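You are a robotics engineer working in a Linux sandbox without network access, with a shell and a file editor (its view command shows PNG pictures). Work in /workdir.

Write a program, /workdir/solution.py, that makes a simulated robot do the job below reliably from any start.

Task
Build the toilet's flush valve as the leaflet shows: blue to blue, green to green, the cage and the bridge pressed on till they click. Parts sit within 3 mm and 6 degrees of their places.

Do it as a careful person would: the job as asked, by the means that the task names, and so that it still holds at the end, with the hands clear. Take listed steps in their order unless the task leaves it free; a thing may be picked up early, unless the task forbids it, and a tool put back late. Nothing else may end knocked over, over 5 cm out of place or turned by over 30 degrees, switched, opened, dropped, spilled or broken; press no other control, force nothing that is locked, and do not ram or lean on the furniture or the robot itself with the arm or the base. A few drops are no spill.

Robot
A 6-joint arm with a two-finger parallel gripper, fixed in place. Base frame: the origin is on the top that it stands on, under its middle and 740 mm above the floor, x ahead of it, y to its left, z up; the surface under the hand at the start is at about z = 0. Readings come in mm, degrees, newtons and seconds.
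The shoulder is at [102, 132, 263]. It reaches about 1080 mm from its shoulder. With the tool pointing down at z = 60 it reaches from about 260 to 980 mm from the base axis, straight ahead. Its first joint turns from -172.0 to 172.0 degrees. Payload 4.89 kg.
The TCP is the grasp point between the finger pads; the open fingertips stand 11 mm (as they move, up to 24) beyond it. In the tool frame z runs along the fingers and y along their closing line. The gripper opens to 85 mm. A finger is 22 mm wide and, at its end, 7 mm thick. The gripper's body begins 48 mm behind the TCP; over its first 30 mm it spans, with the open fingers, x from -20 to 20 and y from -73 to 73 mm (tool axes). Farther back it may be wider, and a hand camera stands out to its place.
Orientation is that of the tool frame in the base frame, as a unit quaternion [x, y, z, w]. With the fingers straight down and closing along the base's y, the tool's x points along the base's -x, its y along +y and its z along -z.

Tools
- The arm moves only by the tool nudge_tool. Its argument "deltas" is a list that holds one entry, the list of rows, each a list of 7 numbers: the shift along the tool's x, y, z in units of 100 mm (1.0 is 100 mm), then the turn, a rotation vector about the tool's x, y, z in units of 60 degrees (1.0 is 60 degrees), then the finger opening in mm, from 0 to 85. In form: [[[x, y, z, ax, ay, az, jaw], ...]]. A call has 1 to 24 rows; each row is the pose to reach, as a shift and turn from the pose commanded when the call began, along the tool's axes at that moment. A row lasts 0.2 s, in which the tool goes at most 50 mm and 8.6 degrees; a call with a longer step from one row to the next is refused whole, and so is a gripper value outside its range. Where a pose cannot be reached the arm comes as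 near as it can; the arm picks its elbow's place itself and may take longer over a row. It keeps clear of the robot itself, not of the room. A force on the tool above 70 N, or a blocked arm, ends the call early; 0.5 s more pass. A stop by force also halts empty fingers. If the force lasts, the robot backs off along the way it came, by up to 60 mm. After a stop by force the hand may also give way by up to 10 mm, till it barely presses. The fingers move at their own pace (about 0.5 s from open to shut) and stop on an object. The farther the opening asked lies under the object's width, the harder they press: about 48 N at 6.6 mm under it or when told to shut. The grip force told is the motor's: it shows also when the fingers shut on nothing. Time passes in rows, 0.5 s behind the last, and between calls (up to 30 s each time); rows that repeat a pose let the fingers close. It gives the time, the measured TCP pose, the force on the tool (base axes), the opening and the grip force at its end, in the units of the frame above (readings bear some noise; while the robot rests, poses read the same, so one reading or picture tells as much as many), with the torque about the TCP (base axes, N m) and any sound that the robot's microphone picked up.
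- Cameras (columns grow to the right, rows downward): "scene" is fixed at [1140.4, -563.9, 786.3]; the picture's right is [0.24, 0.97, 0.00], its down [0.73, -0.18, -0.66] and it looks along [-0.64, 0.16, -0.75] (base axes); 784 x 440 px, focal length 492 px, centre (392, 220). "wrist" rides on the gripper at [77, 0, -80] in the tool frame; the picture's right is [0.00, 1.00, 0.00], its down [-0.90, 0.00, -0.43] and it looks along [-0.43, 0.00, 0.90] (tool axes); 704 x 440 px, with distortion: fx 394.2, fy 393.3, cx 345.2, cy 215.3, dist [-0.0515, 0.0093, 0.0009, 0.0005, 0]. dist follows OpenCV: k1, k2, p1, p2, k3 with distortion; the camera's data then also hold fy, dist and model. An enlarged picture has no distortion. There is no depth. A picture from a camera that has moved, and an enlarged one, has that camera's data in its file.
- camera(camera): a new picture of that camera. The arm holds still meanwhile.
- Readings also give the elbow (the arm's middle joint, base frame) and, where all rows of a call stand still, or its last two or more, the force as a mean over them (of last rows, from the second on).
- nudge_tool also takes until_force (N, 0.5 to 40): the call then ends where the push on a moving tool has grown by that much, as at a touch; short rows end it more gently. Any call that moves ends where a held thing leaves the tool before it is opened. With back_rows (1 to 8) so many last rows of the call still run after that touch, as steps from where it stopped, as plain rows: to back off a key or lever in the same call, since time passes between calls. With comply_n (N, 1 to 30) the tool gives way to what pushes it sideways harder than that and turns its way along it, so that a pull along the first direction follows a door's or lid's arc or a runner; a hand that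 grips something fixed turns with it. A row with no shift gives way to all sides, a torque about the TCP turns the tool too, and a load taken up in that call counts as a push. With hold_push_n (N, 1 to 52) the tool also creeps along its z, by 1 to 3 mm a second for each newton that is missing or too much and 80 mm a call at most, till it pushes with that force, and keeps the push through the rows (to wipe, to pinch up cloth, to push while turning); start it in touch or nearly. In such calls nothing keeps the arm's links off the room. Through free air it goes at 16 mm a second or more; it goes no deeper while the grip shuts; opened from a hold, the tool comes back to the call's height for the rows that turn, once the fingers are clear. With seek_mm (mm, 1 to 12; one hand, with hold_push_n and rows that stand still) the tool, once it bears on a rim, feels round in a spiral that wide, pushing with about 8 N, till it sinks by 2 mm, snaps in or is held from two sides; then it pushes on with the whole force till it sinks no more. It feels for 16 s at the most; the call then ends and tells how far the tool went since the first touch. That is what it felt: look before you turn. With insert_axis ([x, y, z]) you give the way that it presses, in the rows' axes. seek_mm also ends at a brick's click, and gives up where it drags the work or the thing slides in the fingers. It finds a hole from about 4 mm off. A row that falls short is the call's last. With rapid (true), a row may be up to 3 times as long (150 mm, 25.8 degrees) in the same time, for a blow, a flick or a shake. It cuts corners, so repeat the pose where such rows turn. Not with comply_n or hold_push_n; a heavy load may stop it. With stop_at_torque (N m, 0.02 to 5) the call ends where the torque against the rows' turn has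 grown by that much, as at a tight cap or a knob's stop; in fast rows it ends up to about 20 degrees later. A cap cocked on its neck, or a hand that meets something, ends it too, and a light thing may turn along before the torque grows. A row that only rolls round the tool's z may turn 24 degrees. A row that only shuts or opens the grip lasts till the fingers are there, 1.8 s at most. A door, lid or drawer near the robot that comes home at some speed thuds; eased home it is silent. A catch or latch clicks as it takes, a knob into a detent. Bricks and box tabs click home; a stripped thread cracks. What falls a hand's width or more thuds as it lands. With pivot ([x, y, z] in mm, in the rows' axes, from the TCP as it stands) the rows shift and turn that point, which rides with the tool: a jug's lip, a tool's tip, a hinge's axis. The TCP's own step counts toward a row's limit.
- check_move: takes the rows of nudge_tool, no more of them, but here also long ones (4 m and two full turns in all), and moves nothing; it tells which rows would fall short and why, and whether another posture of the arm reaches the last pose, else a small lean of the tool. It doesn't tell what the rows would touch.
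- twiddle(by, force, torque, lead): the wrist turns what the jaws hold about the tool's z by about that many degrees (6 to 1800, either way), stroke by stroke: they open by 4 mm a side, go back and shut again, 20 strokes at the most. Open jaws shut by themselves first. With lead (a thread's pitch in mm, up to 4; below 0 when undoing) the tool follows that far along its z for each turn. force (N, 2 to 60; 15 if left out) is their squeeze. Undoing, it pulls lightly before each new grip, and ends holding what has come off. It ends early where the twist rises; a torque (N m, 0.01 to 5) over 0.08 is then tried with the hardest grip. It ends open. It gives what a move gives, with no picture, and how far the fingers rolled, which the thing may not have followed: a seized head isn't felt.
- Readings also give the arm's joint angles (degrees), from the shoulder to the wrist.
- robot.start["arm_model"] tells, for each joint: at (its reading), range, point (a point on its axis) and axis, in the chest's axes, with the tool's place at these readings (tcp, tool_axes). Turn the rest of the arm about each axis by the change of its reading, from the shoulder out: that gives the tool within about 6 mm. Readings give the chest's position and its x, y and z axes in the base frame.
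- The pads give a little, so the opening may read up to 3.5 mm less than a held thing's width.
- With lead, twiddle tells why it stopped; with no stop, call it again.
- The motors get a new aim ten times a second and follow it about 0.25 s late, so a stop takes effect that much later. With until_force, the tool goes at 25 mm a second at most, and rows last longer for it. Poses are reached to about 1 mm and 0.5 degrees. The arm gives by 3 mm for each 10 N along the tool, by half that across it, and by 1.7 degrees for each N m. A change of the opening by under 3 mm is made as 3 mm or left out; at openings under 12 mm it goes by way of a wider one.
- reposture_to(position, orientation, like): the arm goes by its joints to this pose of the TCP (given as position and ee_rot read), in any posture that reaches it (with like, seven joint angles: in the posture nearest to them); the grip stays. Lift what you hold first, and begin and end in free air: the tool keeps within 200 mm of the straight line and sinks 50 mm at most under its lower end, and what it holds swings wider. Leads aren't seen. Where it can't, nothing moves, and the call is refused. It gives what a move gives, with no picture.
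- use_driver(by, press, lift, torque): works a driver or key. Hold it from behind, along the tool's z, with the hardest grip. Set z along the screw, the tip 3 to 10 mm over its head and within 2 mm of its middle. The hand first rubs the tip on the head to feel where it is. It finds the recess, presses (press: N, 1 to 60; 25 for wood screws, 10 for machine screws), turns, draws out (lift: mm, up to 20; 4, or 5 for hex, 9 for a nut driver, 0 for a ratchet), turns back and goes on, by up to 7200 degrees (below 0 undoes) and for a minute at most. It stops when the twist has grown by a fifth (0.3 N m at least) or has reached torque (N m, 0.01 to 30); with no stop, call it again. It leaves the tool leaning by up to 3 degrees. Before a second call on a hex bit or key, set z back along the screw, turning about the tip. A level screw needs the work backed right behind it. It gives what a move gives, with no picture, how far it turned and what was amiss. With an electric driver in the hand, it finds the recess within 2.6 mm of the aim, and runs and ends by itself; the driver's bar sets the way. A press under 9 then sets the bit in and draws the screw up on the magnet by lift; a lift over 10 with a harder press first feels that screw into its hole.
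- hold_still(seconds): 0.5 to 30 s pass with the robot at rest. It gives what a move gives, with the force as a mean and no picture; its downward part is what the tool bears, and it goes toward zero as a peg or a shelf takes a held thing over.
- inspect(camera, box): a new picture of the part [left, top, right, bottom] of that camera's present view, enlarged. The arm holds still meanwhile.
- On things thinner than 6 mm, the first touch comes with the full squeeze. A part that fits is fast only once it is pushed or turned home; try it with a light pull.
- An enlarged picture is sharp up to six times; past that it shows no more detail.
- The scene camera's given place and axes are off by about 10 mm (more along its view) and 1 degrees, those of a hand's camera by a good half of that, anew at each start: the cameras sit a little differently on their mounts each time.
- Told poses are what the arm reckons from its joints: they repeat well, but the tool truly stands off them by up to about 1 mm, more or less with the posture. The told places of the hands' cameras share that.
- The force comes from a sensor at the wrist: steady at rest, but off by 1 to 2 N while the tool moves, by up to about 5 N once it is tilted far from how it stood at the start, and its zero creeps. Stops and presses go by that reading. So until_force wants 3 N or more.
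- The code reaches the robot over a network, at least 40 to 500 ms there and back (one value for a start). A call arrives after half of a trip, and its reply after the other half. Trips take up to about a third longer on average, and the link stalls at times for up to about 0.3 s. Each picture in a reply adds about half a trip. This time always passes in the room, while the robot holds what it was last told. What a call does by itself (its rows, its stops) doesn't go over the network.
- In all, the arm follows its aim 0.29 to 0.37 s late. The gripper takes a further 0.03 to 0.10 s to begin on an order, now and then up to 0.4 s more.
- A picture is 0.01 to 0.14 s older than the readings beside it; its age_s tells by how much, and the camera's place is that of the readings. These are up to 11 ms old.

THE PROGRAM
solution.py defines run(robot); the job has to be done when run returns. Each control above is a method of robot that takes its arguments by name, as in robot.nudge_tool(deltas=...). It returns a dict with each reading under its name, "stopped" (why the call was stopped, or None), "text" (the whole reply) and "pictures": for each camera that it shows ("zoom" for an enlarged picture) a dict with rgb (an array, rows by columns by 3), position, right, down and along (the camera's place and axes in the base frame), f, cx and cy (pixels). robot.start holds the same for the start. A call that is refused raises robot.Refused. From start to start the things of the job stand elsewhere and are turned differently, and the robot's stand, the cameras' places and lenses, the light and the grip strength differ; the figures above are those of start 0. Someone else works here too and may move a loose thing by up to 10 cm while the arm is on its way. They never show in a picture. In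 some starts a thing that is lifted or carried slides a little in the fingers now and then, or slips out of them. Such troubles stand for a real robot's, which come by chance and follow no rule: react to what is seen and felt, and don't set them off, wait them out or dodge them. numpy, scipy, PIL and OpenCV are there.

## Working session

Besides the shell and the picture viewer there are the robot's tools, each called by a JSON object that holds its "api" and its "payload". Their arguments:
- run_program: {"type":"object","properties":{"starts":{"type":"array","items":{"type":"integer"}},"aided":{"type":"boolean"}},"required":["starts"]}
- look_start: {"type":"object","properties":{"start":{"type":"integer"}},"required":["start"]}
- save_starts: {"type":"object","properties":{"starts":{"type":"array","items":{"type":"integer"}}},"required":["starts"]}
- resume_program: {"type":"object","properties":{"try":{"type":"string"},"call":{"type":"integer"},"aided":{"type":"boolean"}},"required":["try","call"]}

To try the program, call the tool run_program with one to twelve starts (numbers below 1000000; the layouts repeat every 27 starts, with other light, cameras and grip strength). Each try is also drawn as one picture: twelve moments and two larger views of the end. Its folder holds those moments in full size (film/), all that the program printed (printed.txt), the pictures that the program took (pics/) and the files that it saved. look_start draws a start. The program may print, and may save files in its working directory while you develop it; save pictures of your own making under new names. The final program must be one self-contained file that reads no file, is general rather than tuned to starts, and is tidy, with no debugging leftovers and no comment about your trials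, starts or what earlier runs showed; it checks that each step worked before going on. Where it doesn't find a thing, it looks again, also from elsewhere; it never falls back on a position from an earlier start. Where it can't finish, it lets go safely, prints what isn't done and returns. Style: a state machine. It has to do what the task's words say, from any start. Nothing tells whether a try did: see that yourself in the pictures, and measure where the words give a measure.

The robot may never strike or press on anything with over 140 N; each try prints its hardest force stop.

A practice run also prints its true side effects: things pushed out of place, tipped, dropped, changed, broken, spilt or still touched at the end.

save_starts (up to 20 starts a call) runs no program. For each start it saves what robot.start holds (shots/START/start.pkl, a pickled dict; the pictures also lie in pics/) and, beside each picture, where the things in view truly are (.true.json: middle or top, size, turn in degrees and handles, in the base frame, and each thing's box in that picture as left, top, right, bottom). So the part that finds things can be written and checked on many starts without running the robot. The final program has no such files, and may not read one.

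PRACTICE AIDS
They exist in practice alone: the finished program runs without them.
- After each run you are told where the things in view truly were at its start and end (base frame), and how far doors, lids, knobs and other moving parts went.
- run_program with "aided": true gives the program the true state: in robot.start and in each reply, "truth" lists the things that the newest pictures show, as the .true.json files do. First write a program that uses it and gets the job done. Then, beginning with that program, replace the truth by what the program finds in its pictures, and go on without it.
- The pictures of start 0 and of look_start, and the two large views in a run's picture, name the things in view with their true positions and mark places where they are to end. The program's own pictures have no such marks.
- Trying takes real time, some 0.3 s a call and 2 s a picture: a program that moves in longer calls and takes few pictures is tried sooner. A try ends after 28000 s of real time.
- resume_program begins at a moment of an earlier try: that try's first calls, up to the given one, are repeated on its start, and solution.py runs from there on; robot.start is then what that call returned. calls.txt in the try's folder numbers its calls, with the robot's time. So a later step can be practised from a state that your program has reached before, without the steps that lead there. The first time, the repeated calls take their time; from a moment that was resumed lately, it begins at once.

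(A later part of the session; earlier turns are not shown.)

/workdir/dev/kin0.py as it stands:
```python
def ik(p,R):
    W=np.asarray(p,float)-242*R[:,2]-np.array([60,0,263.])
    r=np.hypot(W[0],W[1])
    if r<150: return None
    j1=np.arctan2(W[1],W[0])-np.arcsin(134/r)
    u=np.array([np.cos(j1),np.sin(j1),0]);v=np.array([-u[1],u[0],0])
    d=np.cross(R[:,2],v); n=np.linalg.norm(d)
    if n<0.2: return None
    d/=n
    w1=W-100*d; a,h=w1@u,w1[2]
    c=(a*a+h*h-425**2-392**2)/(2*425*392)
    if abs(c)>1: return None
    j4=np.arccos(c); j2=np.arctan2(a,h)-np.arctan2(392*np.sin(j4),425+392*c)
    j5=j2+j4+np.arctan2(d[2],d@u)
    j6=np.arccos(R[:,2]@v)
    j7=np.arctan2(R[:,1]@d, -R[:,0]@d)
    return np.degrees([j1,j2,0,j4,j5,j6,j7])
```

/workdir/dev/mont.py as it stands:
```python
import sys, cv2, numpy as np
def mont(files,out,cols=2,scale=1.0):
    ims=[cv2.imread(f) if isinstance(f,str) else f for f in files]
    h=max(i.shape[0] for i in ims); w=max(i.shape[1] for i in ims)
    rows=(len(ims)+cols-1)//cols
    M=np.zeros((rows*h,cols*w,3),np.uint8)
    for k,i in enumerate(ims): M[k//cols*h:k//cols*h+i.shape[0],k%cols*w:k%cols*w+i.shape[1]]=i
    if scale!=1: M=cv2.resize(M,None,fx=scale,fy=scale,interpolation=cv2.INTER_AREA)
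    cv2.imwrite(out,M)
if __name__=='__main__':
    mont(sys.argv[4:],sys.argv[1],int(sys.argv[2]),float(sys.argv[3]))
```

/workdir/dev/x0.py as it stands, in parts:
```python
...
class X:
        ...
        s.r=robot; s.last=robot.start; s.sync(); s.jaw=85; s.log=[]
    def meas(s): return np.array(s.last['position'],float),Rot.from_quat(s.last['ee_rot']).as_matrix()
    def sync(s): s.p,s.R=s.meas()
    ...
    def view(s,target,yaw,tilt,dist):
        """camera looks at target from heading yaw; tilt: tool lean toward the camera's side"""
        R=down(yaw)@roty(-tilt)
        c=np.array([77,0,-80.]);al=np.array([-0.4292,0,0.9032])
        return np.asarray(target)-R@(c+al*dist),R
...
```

View /workdir/tmp/a.png

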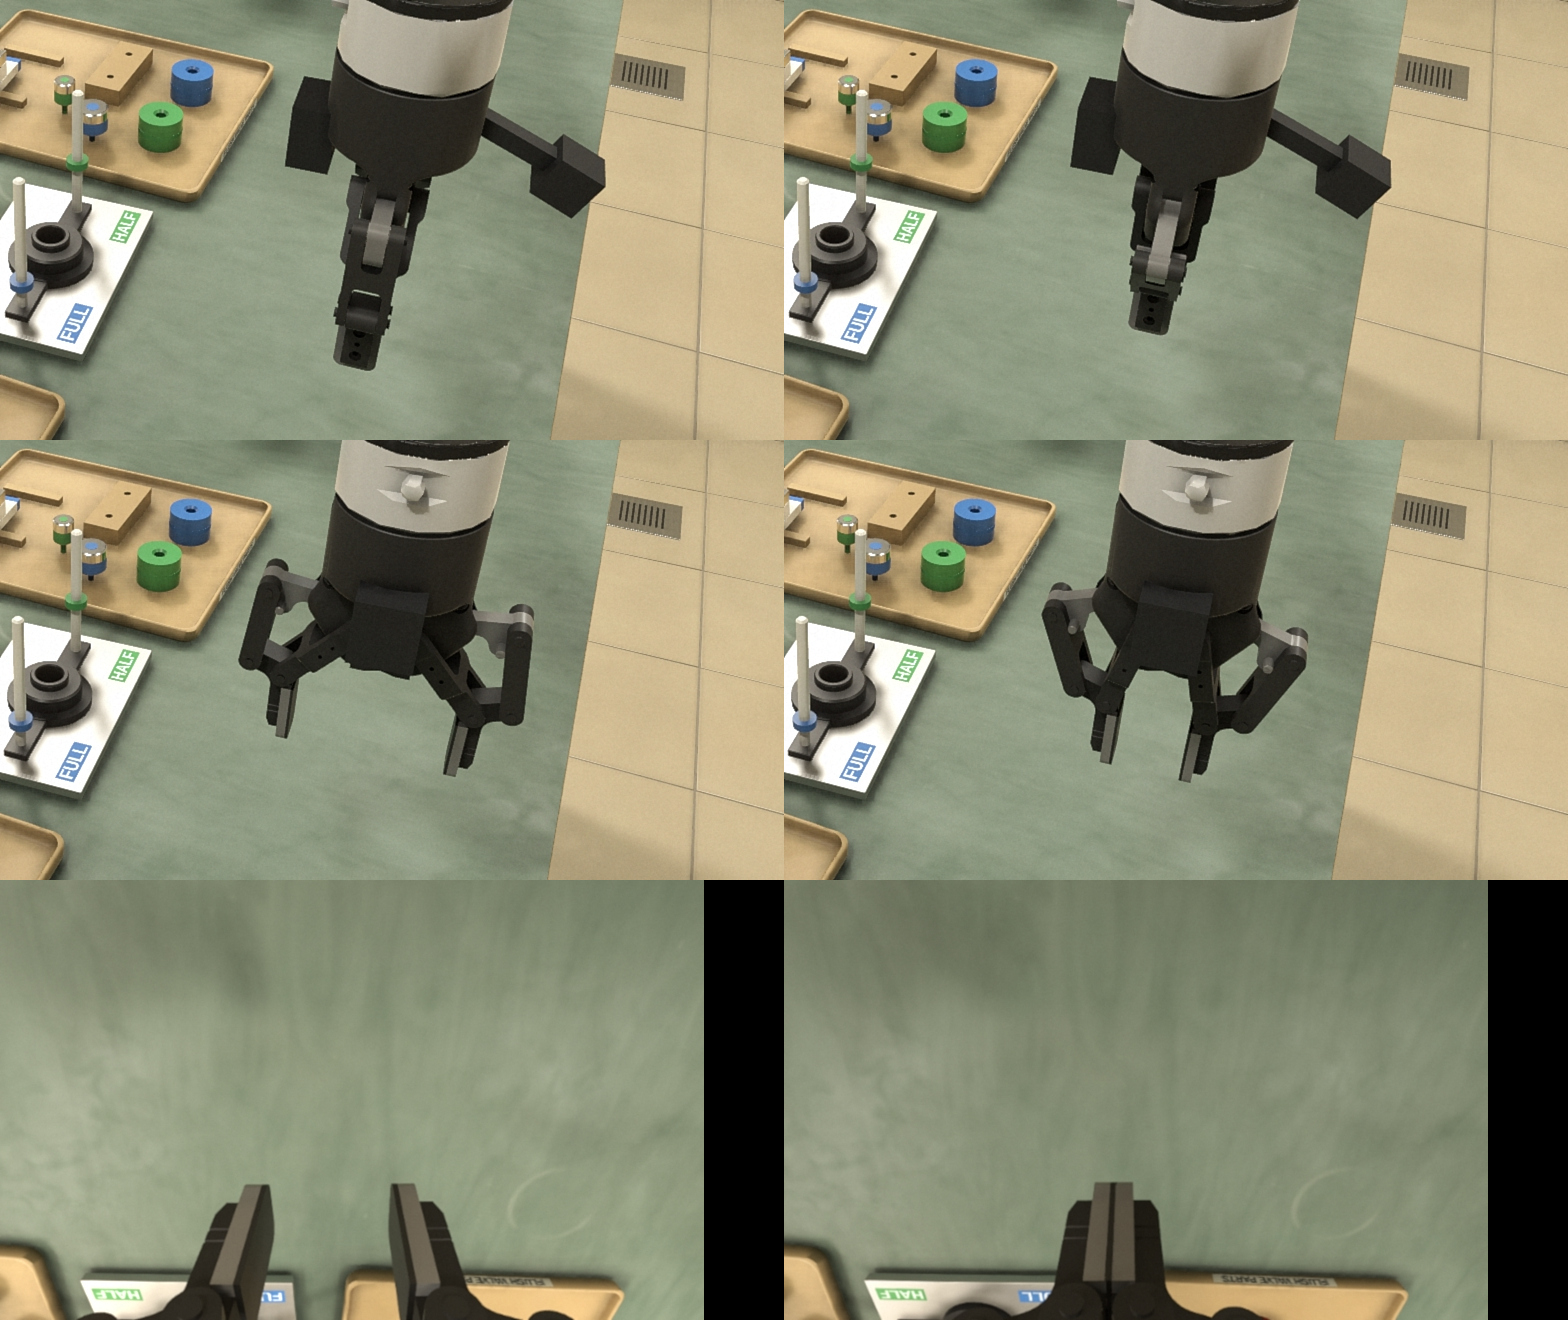

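```bash
cd /workdir
cat > dev/geo.py <<'EOF'
import numpy as np, cv2
from scipy.spatial.transform import Rotation

X, Y, Z = np.eye(3)


def unit(v):
    v = np.asarray(v, float)
    return v / (np.linalg.norm(v, axis=-1, keepdims=True) + 1e-12)


def frame(shift=(0, 0, 0), turn=(0, 0, 0)):
    """Pose from a shift in mm and a rotation vector in degrees."""
    pose = np.eye(4)
    pose[:3, :3] = cv2.Rodrigues(np.radians(np.asarray(turn, float)))[0]
    pose[:3, 3] = shift
    return pose


def inverse(pose):
    back = np.eye(4)
    back[:3, :3] = pose[:3, :3].T
    back[:3, 3] = -pose[:3, 3] @ pose[:3, :3]
    return back


def carry(pose, points):
    return np.asarray(points) @ pose[:3, :3].T + pose[:3, 3]


class Shape:
    """A body made of turned pieces (axis along z), boxes and marks drawn on them."""

    def __init__(self):
        self.bands, self.boxes, self.curves = [], [], []

    def ring(self, x, y, z, r):
        a = np.linspace(0, 2 * np.pi, 40, endpoint=False)
        c, s = np.cos(a), np.sin(a)
        self.curves.append((np.c_[x + r * c, y + r * s, z + 0 * a], np.c_[-s, c, 0 * a]))
        return self

    def line(self, a, b, n=12):
        a, b = np.array(a, float), np.array(b, float)
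        t = (np.arange(n)[:, None] + 0.5) / n
        self.curves.append((a + t * (b - a), np.tile(unit(b - a), (n, 1))))
        return self

    def turned(self, colour, profile, x=0.0, y=0.0):
        for (r0, z0), (r1, z1) in zip(profile, profile[1:]):
            self.bands.append((x, y, r0, z0, r1, z1, colour))
        for r, z in dict.fromkeys(profile):
            if r > 0:
                self.ring(x, y, z, r)
        return self

    def box(self, colour, low, high, edges=True):
        low, high = np.array(low, float), np.array(high, float)
        self.boxes.append((low, high, colour))
        if edges:
            for k in range(3):
                for pick in ((0, 0), (0, 1), (1, 0), (1, 1)):
                    a = np.where(np.insert(pick, k, 0), high, low)
                    b = np.where(np.insert(pick, k, 1), high, low)
                    self.line(a, b)
        return self

    def outline(self, eye):
        points, tangents = map(list, zip(*self.curves))
        t = (np.arange(8) + 0.5) / 8
        for x, y, r0, z0, r1, z1, _ in self.bands:
            if r0 == r1:
                toward = np.arctan2(eye[1] - y, eye[0] - x)
                half = np.arccos(min(1.0, r0 / (np.hypot(eye[0] - x, eye[1] - y) + 1e-9)))
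                for a in (toward - half, toward + half):
                    points.append(np.c_[x + r0 * np.cos(a) + 0 * t, y + r0 * np.sin(a) + 0 * t, z0 + t * (z1 - z0)])
                    tangents.append(np.tile(Z, (8, 1)))
        return np.vstack(points), np.vstack(tangents)

    def cast(self, eye, rays):
        depth, seen = np.full(len(rays), np.inf), np.full(len(rays), -1)

        def keep(t, ok, colour):
            ok = ok & (t > 0) & (t < depth)
            depth[ok], seen[ok] = t[ok], colour

        dx, dy, dz = (rays + 1e-12).T
        for x, y, r0, z0, r1, z1, colour in self.bands:
            ex, ey, ez = eye[0] - x, eye[1] - y, eye[2] - z0
            if z0 == z1:
                t = -ez / dz
                r = np.hypot(ex + t * dx, ey + t * dy)
                keep(t, (r - r0) * (r - r1) <= 0, colour)
                continue
            k = (r1 - r0) / (z1 - z0)
            a = dx * dx + dy * dy - (k * dz) ** 2
            b = ex * dx + ey * dy - (r0 + k * ez) * k * dz
            root = b * b - a * (ex * ex + ey * ey - (r0 + k * ez) ** 2)
            for sign in (-1, 1):
                t = (-b + sign * np.sqrt(np.abs(root))) / a
                z = ez + t * dz
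                keep(t, (root > 0) & (z * (z - z1 + z0) <= 0), colour)
        for low, high, colour in self.boxes:
            a, b = (low - eye) / (rays + 1e-12), (high - eye) / (rays + 1e-12)
            t = np.minimum(a, b).max(1)
            keep(t, t <= np.maximum(a, b).min(1), colour)
        return depth, seen


class View:
    def __init__(self, picture):
        self.rgb = picture["rgb"]
        self.told = np.eye(4)
        self.told[:3] = np.column_stack([picture[k] for k in ("right", "down", "along", "position")])
        self.told[:3, :3] = Rotation.from_matrix(self.told[:3, :3]).as_matrix()
        self.f = picture["f"]
        self.centre = np.array([picture["cx"], picture["cy"]]) - 0.5
        self.size = np.array(self.rgb.shape[1::-1])
        self.tone = cv2.GaussianBlur(np.log(self.rgb.astype(np.float32) + 25), (0, 0), 0.8)

    def project(self, points):
        return points[..., :2] / np.maximum(points[..., 2:], 1) * self.f + self.centre


def sample(image, pixels):
    pixels = pixels.astype(np.float32)
    return cv2.remap(image, pixels[..., 0], pixels[..., 1], cv2.INTER_LINEAR, borderMode=cv2.BORDER_REPLICATE)


def visible(view, shape, pose):
    eye = inverse(pose)[:3, 3]
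    points, tangents = shape.outline(eye)
    span = np.linalg.norm(points - eye, axis=1)
    pixels = view.project(carry(pose, points))
    along = view.project(carry(pose, points + 0.1 * tangents)) - pixels
    normals = unit(np.c_[-along[:, 1], along[:, 0]])
    rays = unit(points - eye)
    side = unit(np.cross(rays, tangents))
    d = [shape.cast(eye, unit(points + s * side - eye))[0] for s in (-0.15, 0.15)]
    ok = (np.maximum(*d) > span - 0.6) & (np.minimum(*d) > span - 4)& ((pixels > 3) & (pixels < view.size - 4)).all(1)
    ok &= np.linalg.norm(along, axis=1) > 0.02 * view.f / span
    return points, pixels, normals, span, ok


def edges(view, pixels, normals, sigma):
    """Offset (px) and weight of the picture's edge near each point."""
    reach = max(3.0, 3 * sigma)
    t = np.linspace(-reach, reach, int(2 * reach / max(0.5, reach / 20)) + 1)
    step = t[1] - t[0]
    line = pixels[:, None] + t[None, :, None] * normals[:, None]
    h = max(1.0, step) * normals[:, None]
    g = np.linalg.norm(sample(view.tone, line + h) - sample(view.tone, line - h), axis=2)
    peak = (g[:, 1:-1] >= g[:, :-2]) & (g[:, 1:-1] > g[:, 2:])
    bend = np.minimum(g[:, :-2] - 2 * g[:, 1:-1] + g[:, 2:], -1e-6)
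    at = t[1:-1] + step * np.clip(0.5 * (g[:, :-2] - g[:, 2:]) / bend, -1, 1)
    w = peak * np.clip(g[:, 1:-1] - 0.04, 0, 0.4) * np.exp(-0.5 * (at / sigma) ** 2)
    total = w.sum(1)
    return (w * at).sum(1) / (total + 1e-9), total / (total + 0.05)
EOF
cat > dev/fitdim.py <<'EOF'
import sys,pickle; sys.path.insert(0,'dev')
from geo import *
from mont import mont
np.set_printoptions(precision=2,suppress=True,linewidth=200)
def fitdims(model,x0,sig,spans=(3,2,2,1.5,1,1,.7,.5,.4,.3,.3),verbose=True):
    """model(dict)->list of (view,shape,pose in cam)"""
    keys=list(x0); x=np.array([x0[k] for k in keys],float); xi=x.copy(); s=np.array([sig.get(k,3.) for k in keys],float)
    for sp in spans:
        items=model(dict(zip(keys,x))); obs=[]
        for v,sh,T in items:
            P,px,n,span,ok=visible(v,sh,T)
            if ok.sum()<3: obs.append(None); continue
            mm=np.median(span)/v.f
            t,w=edges(v,px[ok],n[ok],max(.8,sp/mm)); obs.append((ok,px[ok],n[ok],t*mm,w,mm))
        J=[]
        for i in range(len(x)):
            y=x.copy(); y[i]+=.02; col=[]
            for (v,sh,T),o in zip(model(dict(zip(keys,y))),obs):
                if o is None: continue
                P,_=sh.outline(inverse(T)[:3,3]); col.append(((v.project(carry(T,P[o[0]]))-o[1])*o[2]).sum(1)*o[5]/.02)
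            J.append(np.concatenate(col))
        J=np.array(J).T; r=np.concatenate([o[3] for o in obs if o]); w=np.concatenate([o[4] for o in obs if o])/max(sp,.5)**2
        H=J.T@(J*w[:,None])+np.diag(1/s**2)
        x=x+np.linalg.solve(H,J.T@(w*r)-(x-xi)/s**2)
    if verbose: print('rms',np.sqrt((w*r*r).sum()/w.sum()),'support',w.mean()*.25)
    return dict(zip(keys,x))
def draw(v,sh,T,im=None,k=1,col=(0,0,255)):
    if im is None: im=cv2.resize(v.rgb[:,:,::-1],None,fx=k,fy=k,interpolation=cv2.INTER_CUBIC)
    P,px,n,span,ok=visible(v,sh,T)
    for p in px[ok]: cv2.circle(im,tuple((((p+.5)*k-.5)*16).astype(int)),14,col,-1,cv2.LINE_AA,4)
    return im
def show(d): print({k:round(float(v),2) for k,v in d.items()})
EOF
cat > dev/fit_base.py <<'EOF'
exec(open('dev/fitdim.py').read())
L=pickle.load(open('runs/003_start0/log.pkl','rb'))
V=[View(P) for P in L[1::2]]
def base(d):
    s=Shape().box(0,(-d['hx'],-d['hy'],0),(d['hx'],d['hy'],d['pz']))
    s.turned(1,[(d['r1'],d['pz']),(d['r1'],d['z1']),(d['r2'],d['z1']),(d['r2'],d['z2']-1),(d['r2']-1,d['z2']),(d['r3'],d['z2']),(d['r3'],d['z3']-1),(d['r3']-1,d['z3']),(d['r4']+1,d['z3']),(d['r4'],d['z3']-1),(d['r4'],d['pz'])])
    s.box(1,(-d['ax'],-d['ay'],d['pz']),(d['ax'],d['ay'],d['az']))
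    for sg,c in ((-1,'b'),(1,'g')):
        s.turned(2,[(d['rr'],d['az']),(d['rr'],d['rz0']),(d['rt'],d['rz']),(0,d['rz'])],x=sg*d['rx'])
        s.turned(3,[(0,d[c+'0']),(d['cr'],d[c+'0']),(d['cr'],d[c+'1']),(0,d[c+'1'])],x=sg*d['rx'])
        a,b,e,f=sg*d['lx0'],sg*d['lx1'],d['ly0'],d['ly1']; z=d['pz']
        s.line((a,e,z),(b,e,z)).line((a,f,z),(b,f,z)).line((a,e,z),(a,f,z),5).line((b,e,z),(b,f,z),5)
    return s
def model(d):
    D=frame([d['c0'],d['c1'],d['c2']],[d['c3'],d['c4'],d['c5']]); B=frame([d['x'],d['y'],d['z']],[0,0,d['yaw']]); s=base(d)
    return [(v,s,inverse(v.told@D)@B) for v in V]
x0=dict(x=568,y=-443,z=0,yaw=63,c0=0,c1=0,c2=0,c3=0,c4=0,c5=0,hx=85,hy=55,pz=10,r1=32,z1=17,r2=24.5,z2=29,r3=14.5,z3=37,r4=10,ax=70,ay=9,az=16,rr=4,rz0=124,rt=2.5,rz=126,rx=58,cr=9,b0=30,b1=36,g0=54,g1=60,lx0=39,lx1=79,ly0=-48,ly1=-34)
sig={k:1e-3 for k in x0}; sig.update(x=1,y=1,z=1,yaw=1,c0=5,c1=5,c2=5,c3=1,c4=1,c5=1)
d=fitdims(model,x0,sig,(6,5,4,3,3,2,2,1.5,1)); show(d)
d=fitdims(model,d,dict(z=1),(2,2,1.5,1.5,1,1,1,.7,.7,.5,.5,.4,.3,.3)); show(d)
pickle.dump(d,open('tmp/base.pkl','wb'))
M=model(d)
mont([draw(*M[i]) for i in (2,3,5,8)],'tmp/a.png')
EOF
time python3 dev/fit_base.py
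```

```text
rms 0.9126927849848517 support 0.12638553857572923
{'x': 568.59, 'y': -443.57, 'z': -2.18, 'yaw': 63.4, 'c0': 3.4, 'c1': 5.42, 'c2': -11.24, 'c3': 1.69, 'c4': -2.08, 'c5': 1.7, 'hx': 85.0, 'hy': 55.0, 'pz': 10.0, 'r1': 32.0, 'z1': 17.0, 'r2': 24.5, 'z2': 29.0, 'r3': 14.5, 'z3': 37.0, 'r4': 10.0, 'ax': 70.0, 'ay': 9.0, 'az': 16.0, 'rr': 4.0, 'rz0': 124.0, 'rt': 2.5, 'rz': 126.0, 'rx': 58.0, 'cr': 9.0, 'b0': 30.0, 'b1': 36.0, 'g0': 54.0, 'g1': 60.0, 'lx0': 39.0, 'lx1': 79.0, 'ly0': -48.0, 'ly1': -34.0}
rms 0.3531672445686666 support 0.4187699333063505
{'x': 568.02, 'y': -443.71, 'z': -0.11, 'yaw': 64.62, 'c0': -3.2, 'c1': -0.47, 'c2': -4.11, 'c3': 0.8, 'c4': -1.35, 'c5': -1.03, 'hx': 87.52, 'hy': 56.36, 'pz': 10.11, 'r1': 32.86, 'z1': 17.12, 'r2': 24.96, 'z2': 29.46, 'r3': 13.09, 'z3': 34.74, 'r4': 11.96, 'ax': 72.2, 'ay': 8.9, 'az': 15.36, 'rr': 3.01, 'rz0': 116.28, 'rt': 1.61, 'rz': 118.34, 'rx': 59.09, 'cr': 8.02, 'b0': 30.32, 'b1': 33.88, 'g0': 48.78, 'g1': 54.82, 'lx0': 39.4, 'lx1': 80.31, 'ly0': -47.49, 'ly1': -34.65}
real	0m8.612s
user	0m10.760s
sys	0m0.186s
```

View /workdir/tmp/a.png

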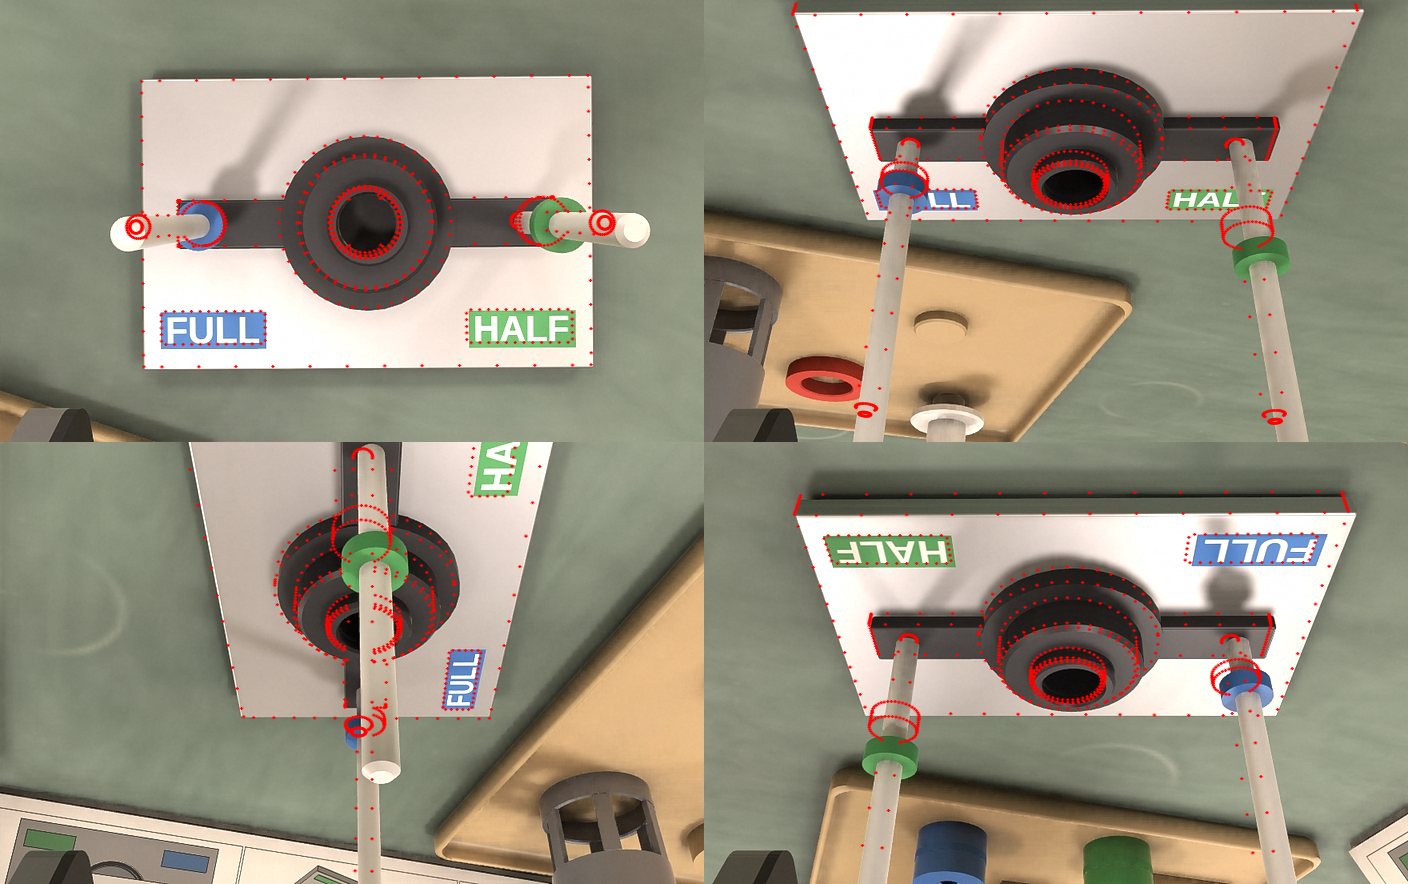

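```bash
cd /workdir; python3 - <<'EOF'
s=open('dev/fit_base.py').read()
a=s.index("sig={k:1e-3"); b=s.index("pickle.dump")
new='''
from scipy.optimize import least_squares
def blobs(v,c):
    t=v.tone; m=(t[...,2]-t[...,0]>.25) if c=='b' else ((t[...,1]-t[...,0]>.25)&(t[...,1]-t[...,2]>.25))
    m=cv2.morphologyEx(m.astype(np.uint8),cv2.MORPH_CLOSE,np.ones((5,5)))
    out=[]
    for k in cv2.findContours(m,cv2.RETR_EXTERNAL,cv2.CHAIN_APPROX_NONE)[0]:
        h=cv2.convexHull(k); M=cv2.moments(h)
        if M['m00']>300: out.append([M['m10']/M['m00'],M['m01']/M['m00']])
    return np.array(out).reshape(-1,2)
Bl=[{c:blobs(v,c) for c in 'bg'} for v in V]
def res(x):
    D=frame(x[:3],x[3:6]); B=frame([x[6],x[7],0],[0,0,x[8]]); r=[]
    for v,bl in zip(V,Bl):
        T=inverse(v.told@D)@B
        for c,p in (('b',[-x[9],0,x[10]]),('g',[x[9],0,x[11]]),('b',[-x[12],x[13],10]),('g',[x[12],x[13],10])):
            u=v.project(carry(T,np.array(p)))
            if len(bl[c]):
                e=bl[c]-u; r+=list(e[np.argmin(np.linalg.norm(e,axis=1))])
    return np.r_[r,x[:3]/5,x[3:6]]
x=np.array([0,0,0,0,0,0,568,-443,63,58,33,57,59,-41.])
for fs in (15,5,2): x=least_squares(res,x,loss='cauchy',f_scale=fs).x; print(x,np.median(abs(res(x))))
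x0.update({f'c{i}':x[i] for i in range(6)}); x0.update(x=x[6],y=x[7],yaw=x[8],rx=x[9],b0=x[10]-3,b1=x[10]+3,g0=x[11]-3,g1=x[11]+3)
d=fitdims(model,x0,dict(z=.3,hx=.1,hy=.1,rz=.1),(1.5,1.5,1,1,1,.7,.7,.5,.5,.4,.3,.3,.3,.3)); show(d)
'''
open('dev/fit_base.py','w').write(s[:a]+new+s[b:])
EOF
time python3 dev/fit_base.py
```

```text
[  -7.73   -4.08   -1.84    0.16   -0.72    0.3   567.91 -443.8    62.99   59.55   36.41   62.78   59.67  -41.22] 1.3325280357397844
[  -7.47   -3.31    4.05    0.34   -0.72    0.23  568.09 -443.79   63.2    58.58   36.47   62.42   58.78  -40.47] 0.759313210062146
[  -7.77   -3.15    5.06    0.37   -0.65    0.12  568.15 -443.8    63.34   58.44   36.5    62.45   58.62  -40.43] 0.7495259952256674
rms 0.2216988801886055 support 0.7666770616796349
{'x': 568.27, 'y': -443.79, 'z': -1.12, 'yaw': 63.61, 'c0': -8.04, 'c1': -3.35, 'c2': 6.32, 'c3': 0.31, 'c4': -0.58, 'c5': -0.15, 'hx': 84.65, 'hy': 54.75, 'pz': 12.08, 'r1': 32.02, 'z1': 18.68, 'r2': 24.36, 'z2': 30.78, 'r3': 14.49, 'z3': 36.89, 'r4': 10.28, 'ax': 69.82, 'ay': 8.76, 'az': 18.05, 'rr': 4.06, 'rz0': 125.77, 'rt': 4.06, 'rz': 125.81, 'rx': 58.13, 'cr': 8.52, 'b0': 35.21, 'b1': 41.13, 'g0': 61.14, 'g1': 67.11, 'lx0': 38.2, 'lx1': 78.2, 'ly0': -47.06, 'ly1': -33.15}
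real	0m5.803s
user	0m7.142s
sys	0m0.206s
```

View /workdir/tmp/a.png

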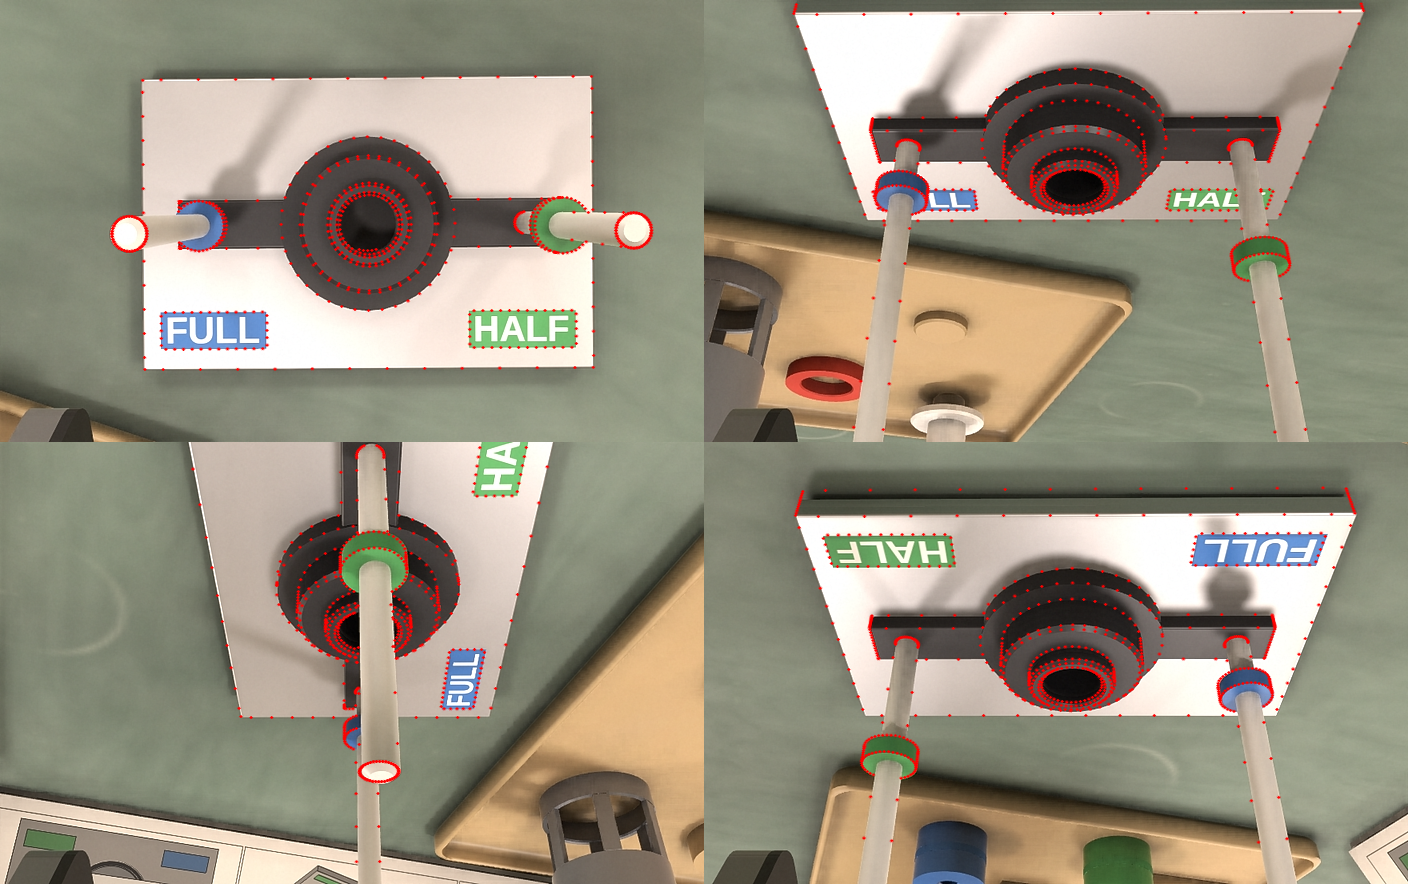

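```bash
cd /workdir; cat > dev/fit_base2.py <<'EOF'
s=open('dev/fit_base.py').read(); exec(s[:s.index('def model')])
d=pickle.load(open('tmp/base.pkl','rb'))
for k in 'pz z1 z2 z3 az rz0 rz b0 b1 g0 g1'.split(): d[k]-=2.08
d['z']+=2.08; d['rz']=126; d['rt']=2.5
sig=dict(pz=.001,hx=.3,hy=.3,rz=1)
for i in range(len(V)):
    for k in range(6): d[f'v{i}_{k}']=0; sig[f'v{i}_{k}']=.5 if k<3 else .1
def model(d):
    D=frame([d['c0'],d['c1'],d['c2']],[d['c3'],d['c4'],d['c5']]); B=frame([d['x'],d['y'],d['z']],[0,0,d['yaw']]); s=base(d)
    return [(v,s,inverse(v.told@D@frame([d[f'v{i}_{k}'] for k in range(3)],[d[f'v{i}_{k}'] for k in range(3,6)]))@B) for i,v in enumerate(V)]
d=fitdims(model,d,sig,(.7,.5,.5,.4,.3,.3,.2,.2,.2)); show({k:v for k,v in d.items() if k[0]!='v'})
D=frame([d['c0'],d['c1'],d['c2']],[d['c3'],d['c4'],d['c5']])
for (v,s,T),P in zip(model(d),L[1::2]):
    c=np.array([0,0,40.]); a=carry(v.told@D@T,c)
    tcp=np.eye(4); tcp[:3,:3]=P['tcp'][1]; tcp[:3,3]=P['tcp'][0]
    M=frame([77,0,-80]); M[:3,:3]=np.array([[0,1,0],[-.9029,0,-.4299],[-.4299,0,.9029]]).T
    print(a-[d['x'],d['y'],40+d['z']], carry(tcp@M@D@T,c)-[d['x'],d['y'],40+d['z']], P['joints'])
M=model(d)
mont([draw(*M[i],k=2)[150:730,300:1100] for i in (2,8)],'tmp/a.png')
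EOF
time python3 dev/fit_base2.py
```

```text
rms 0.16701474554438372 support 0.7602156850168709
{'x': 568.56, 'y': -443.84, 'z': 1.17, 'yaw': 63.47, 'c0': -7.66, 'c1': -3.48, 'c2': 6.77, 'c3': 0.27, 'c4': -0.66, 'c5': 0.0, 'hx': 84.45, 'hy': 54.62, 'pz': 10.0, 'r1': 31.95, 'z1': 16.56, 'r2': 24.32, 'z2': 28.61, 'r3': 14.5, 'z3': 34.77, 'r4': 10.26, 'ax': 69.7, 'ay': 8.73, 'az': 15.88, 'rr': 4.04, 'rz0': 123.41, 'rt': 2.84, 'rz': 125.41, 'rx': 58.04, 'cr': 8.5, 'b0': 32.94, 'b1': 38.86, 'g0': 58.92, 'g1': 64.88, 'lx0': 38.11, 'lx1': 78.03, 'ly0': -47.03, 'ly1': -33.14}
[-0.16 -0.1  -0.3 ] [-0.38  0.27  0.22] [-56.3, 23.3, 0.0, 92.3, 115.6, 90.0, -56.2]
[-0.07  0.28 -0.4 ] [-0.29  0.13 -0.06] [-53.9, 26.2, 0.0, 93.9, 120.2, 90.1, -27.2]
[-0.38 -0.18  0.15] [-0.49  0.66  0.24] [-48.3, 48.9, 0.0, 52.5, 78.0, 98.8, -19.4]
[-0.03  0.2  -0.23] [-0.57  0.2  -0.34] [-65.2, 18.5, 0.0, 129.1, 172.1, 72.1, -34.3]
[-0.37 -0.08 -0.  ] [-0.13  0.48  0.02] [-50.7, 27.6, 0.0, 91.8, 119.4, 90.0, 39.2]
[ 0.06 -0.1  -0.14] [-0.24  0.41 -0.13] [-35.7, 32.4, 0.0, 94.4, 130.8, 114.9, 80.3]
[-0.16  0.04  0.28] [ 0.23  0.45 -0.14] [-50.3, 33.5, 0.0, 82.3, 115.8, 89.8, 129.5]
[-0.23  0.24  0.06] [-0.31  0.47 -0.27] [-51.4, 34.4, 0.0, 80.8, 115.2, 89.8, 155.5]
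[-0.35 -0.26  0.38] [-0.19  0.46 -0.23] [-46.3, 69.8, 0.0, 19.2, 63.4, 98.6, 162.5]
[-0.41  0.03  0.22] [0.08 0.2  0.34] [-49.2, 20.3, 0.0, 97.8, 125.9, 86.9, 68.2]
[-0.1   0.01  0.11] [-0.28  0.13  0.41] [-48.1, 29.9, 0.0, 78.5, 102.6, 101.7, -47.0]
[-0.35  0.16 -0.02] [-0.34 -0.16  0.49] [-57.7, 27.1, 0.0, 98.4, 132.7, 85.6, -97.3]
real	0m8.509s
user	0m9.397s
sys	0m0.160s
```

View /workdir/tmp/a.png

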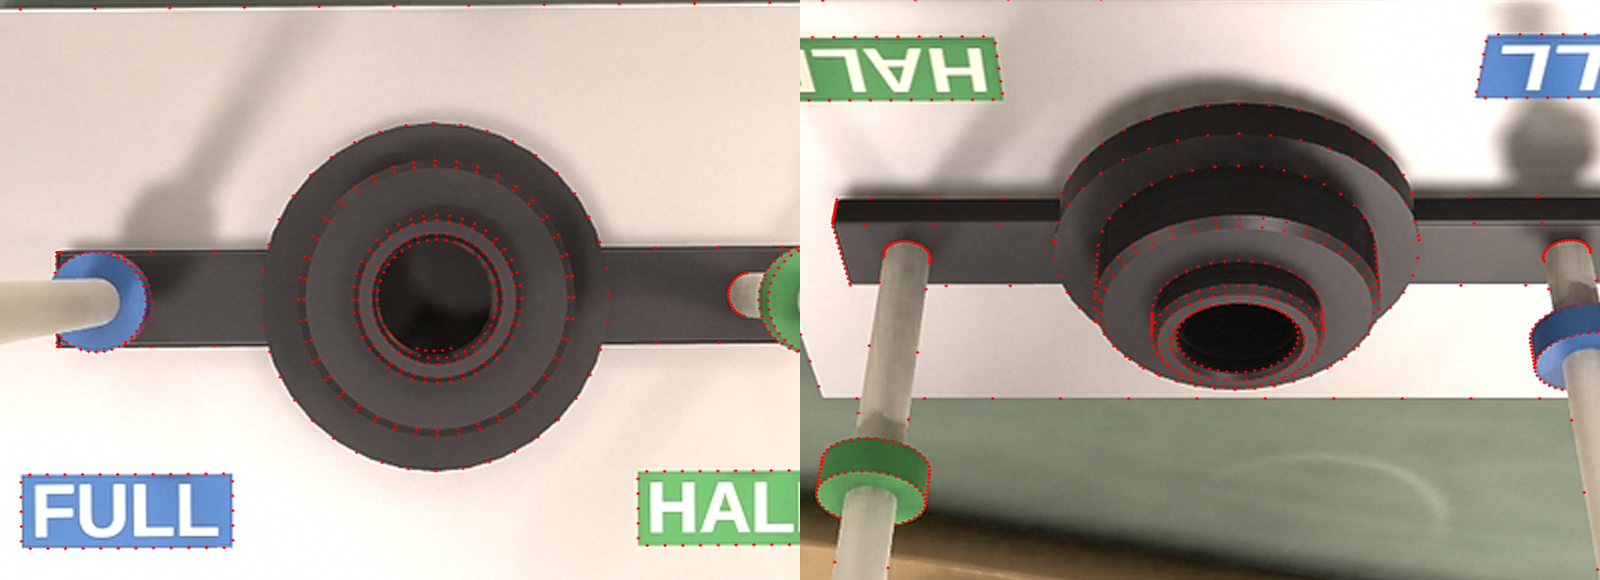

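```bash
cd /workdir; cat >> dev/fitdim.py <<'EOF'
def snap(v,sh,T,mm=14):
    """shift in the camera frame that lays the outline on the picture's edges"""
    P,px,n,span,ok=visible(v,sh,T); px,n=px[ok],n[ok]; k=v.f/np.median(span)
    t=cv2.GaussianBlur(v.tone,(0,0),max(1,.4*k)); gx=cv2.Sobel(t,-1,1,0); gy=cv2.Sobel(t,-1,0,1)
    best=(-1,0,0)
    g=np.arange(-mm,mm+.1,.6)
    for dx in g:
        q=px[None]+np.stack([dx+0*g,g],1)[:,None]*k
        e=np.linalg.norm(sample(gx,q)*n[None,:,:1]+sample(gy,q)*n[None,:,1:],axis=2)
        s=np.minimum(e,.25).mean(1); j=s.argmax()
        if s[j]>best[0]: best=(s[j],dx,g[j])
    return np.array([best[1],best[2],0])
EOF
cat > dev/fit_parts.py <<'EOF'
exec(open('dev/fitdim.py').read())
L={s:pickle.load(open(f'runs/004_start{s}/log.pkl','rb')) for s in (1,6,13)}
def seal(d): return Shape().turned(0,[(d['ri'],0),(d['ro'],0),(d['ro'],d['h']),(d['ri']+d['c'],d['h']),(d['ri'],d['h']-d['c2']),(d['ri'],0)])
def tube(d): return Shape().turned(0,[(0,0),(d['rs'],0),(d['rs'],d['z0']),(d['rf'],d['z0']),(d['rf'],d['z1']),(d['rt'],d['z1']),(d['rt'],d['z2']),(d['r2'],76),(d['ri'],76),(d['ri'],10)])
def flo(d): return Shape().turned(0,[(d['ri'],0),(d['ro'],0),(d['ro'],d['h']),(d['rc'],d['h']),(d['ri'],d['zc']),(d['ri'],0)])
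def button(d): return Shape().turned(0,[(0,0),(d['rs']-1,0),(d['rs'],1),(d['rs'],d['z0']),(d['rb']-d['c'],d['z0']),(d['rb'],d['z0']+d['c']),(d['rb'],d['z1']),(d['rc'],d['z1']),(d['rc'],d['z2']),(d['r2'],d['h']),(d['rd'],d['h']),(0,d['h'])])
def cage(d):
    s=Shape().turned(0,[(d['ri'],0),(d['ro'],0),(d['ro'],d['z0']),(d['ri'],d['z0']),(d['ri'],0)])
    return s.turned(0,[(d['ri'],d['z1']),(d['ro'],d['z1']),(d['ro'],d['h']),(d['rh'],d['h']),(d['rh'],d['z2']),(d['ri'],d['z2']),(d['ri'],d['z1'])])
def bridge(d):
    s=Shape().box(0,(-d['ex'],-d['hy'],0),(d['ex'],d['hy'],d['pz']))
    s.box(1,(-d['hx'],-d['hy'],0),(-d['ex'],d['hy'],d['pz'])).box(1,(d['ex'],-d['hy'],0),(d['hx'],d['hy'],d['pz']))
    s.box(0,(d['bx0'],-d['by'],d['pz']),(d['bx1'],d['by'],d['bz'])).box(0,(d['bx0'],-d['by'],d['bz']),(d['bx1'],d['by'],d['h']))
    for x in (-d['rx'],d['rx']): s.ring(x,0,d['pz'],d['rr']).ring(x,0,0,d['ru'])
    return s.ring(d['lx'],0,d['h'],d['lr']).ring(d['sx'],0,d['h'],d['sr'])
JOBS=dict(
 seal=(seal,dict(ri=15,ro=24,h=9,c=1,c2=1),dict(ro=.05),[(6,0),(1,0),(13,0),(13,1)],'valve seal',4.5),
 tube=(tube,dict(rs=9,z0=15,rf=23,z1=18,rt=11,z2=75,r2=10,ri=8.5),dict(rf=.1),[(6,2),(6,3),(6,4),(1,2),(13,2)],'overflow tube',38),
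 flo=(flo,dict(ri=4.6,ro=18,h=28,rc=6,zc=26.5),dict(ro=.1),[(6,5),(6,6),(1,5),(1,6),(13,5),(13,6)],'blue float',14),
 large=(button,dict(rs=2.6,z0=13,rb=13.3,c=1,z1=26,rc=13.5,z2=34,r2=12.5,rd=5.3,h=35),dict(h=.1),[(6,8),(6,9),(6,10),(1,8),(1,9),(13,8),(13,9),(13,10)],'large flush button',17.5),
 small=(button,dict(rs=2.6,z0=13,rb=9.3,c=1,z1=26,rc=9.5,z2=34,r2=8.5,rd=3.8,h=35),dict(h=.1),[(6,11),(6,12),(6,13),(1,11),(1,12),(13,11),(13,12)],'small flush button',17.5),
 cage=(cage,dict(ri=25.2,ro=28.5,z0=10,z1=38,h=86,rh=12,z2=82),dict(h=.2),[(1,3),(13,4)],'valve cage',43),
 bridge=(bridge,dict(ex=66,hx=72,hy=19,pz=10,bx0=-39,bx1=39,by=18,bz=28,h=36,rx=58,rr=4.5,ru=5.5,lx=-18,lr=14.3,sx=21,sr=10.3),dict(hx=.1,h=.2),[(6,14),(6,15),(6,16),(1,14),(1,15),(1,16),(13,14),(13,15),(13,16)],'button bridge',18))
ims=[]
for job in sys.argv[1:]:
    mk,d,sig,sel,name,mid=JOBS[job]; V=[];T0=[]
    for i,(s,k) in enumerate(sel):
        P=L[s][k]; v=View(P); t=[t for q in L[s] for t in q['truth'] if t['name']==name][0]
        cands=[frame(turn=[0,0,t['yaw']])] if t['tilt']<10 else [frame(turn=[0,0,a])@frame(turn=[t['tilt'],0,0]) for a in (t['yaw'],t['yaw']+180,t['yaw']+90,t['yaw']-90)]
        if job=='bridge' and t['tilt']==90: cands=[frame(turn=[0,0,t['yaw']])@frame(turn=[a,0,0]) for a in (90,-90)]
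        best=None
        for C in cands:
            T=inverse(v.told)@frame(t['centre'])@C@frame([0,0,-mid]); T[:3,3]+=snap(v,mk(d),T)
            Q,px,n,span,ok=visible(v,mk(d),T); sc=edges(v,px[ok],n[ok],1.5)[1].mean()
            if best is None or sc>best[0]: best=(sc,T)
        V.append(v); T0.append(best[1])
        for j in range(6): d[f'v{i}_{j}']=0; sig[f'v{i}_{j}']=(3,3,4,1,1,1)[j]
    def model(d):
        sh=mk(d); return [(v,sh,frame([d[f'v{i}_{j}'] for j in range(3)])@T@frame([0,0,mid],[d[f'v{i}_{j}'] for j in range(3,6)])@frame([0,0,-mid])) for i,(v,T) in enumerate(zip(V,T0))]
    d=fitdims(model,d,sig,(1,1,.7,.7,.5,.5,.4,.3,.3,.2,.2)); print(job); show({k:v for k,v in d.items() if k[0]!='v'})
    M=model(d)
    for i in {'large':(1,6),'bridge':(0,1,3,6),'cage':(0,1)}.get(job,(1,)): ims.append(draw(*M[i])[20:420,140:560])
mont(ims,'tmp/a.png',4)
EOF
time python3 dev/fit_parts.py seal tube flo large small cage bridge
```

```text
rms 0.15515662523026313 support 0.7983012125773143
seal
{'ri': 14.9, 'ro': 23.99, 'h': 8.06, 'c': -0.1, 'c2': 0.4}
rms 0.08454036744061458 support 0.7842418012236302
tube
{'rs': 9.0, 'z0': 13.21, 'rf': 22.84, 'z1': 16.71, 'rt': 11.96, 'z2': 74.59, 'r2': 9.28, 'ri': 9.28}
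rms 0.08271261417861572 support 0.8074868464089203
flo
{'ri': 4.46, 'ro': 18.54, 'h': 27.79, 'rc': 6.48, 'zc': 25.82}
rms 0.09924309847537159 support 0.7611839084208265
large
{'rs': 2.66, 'z0': 14.47, 'rb': 13.36, 'c': -0.04, 'z1': 25.8, 'rc': 13.33, 'z2': 33.82, 'r2': 12.4, 'rd': 5.42, 'h': 35.01}
rms 0.09255308063179694 support 0.7485452050107485
small
{'rs': 2.48, 'z0': 14.49, 'rb': 9.28, 'c': 0.03, 'z1': 25.72, 'rc': 9.3, 'z2': 33.62, 'r2': 8.46, 'rd': 3.85, 'h': 35.0}
rms 0.2011323427093222 support 0.40259956015196857
cage
{'ri': 25.71, 'ro': 28.59, 'z0': 12.08, 'z1': 41.98, 'h': 85.97, 'rh': 12.68, 'z2': 83.57}
rms 0.19498371954833657 support 0.7706749632570695
bridge
{'ex': 65.56, 'hx': 71.95, 'hy': 19.08, 'pz': 9.84, 'bx0': -39.69, 'bx1': 39.72, 'by': 18.77, 'bz': 25.06, 'h': 35.84, 'rx': 57.81, 'rr': 4.44, 'ru': 4.79, 'lx': -19.97, 'lr': 14.15, 'sx': 20.1, 'sr': 10.12}
real	0m11.098s
user	0m15.448s
sys	0m0.286s
```

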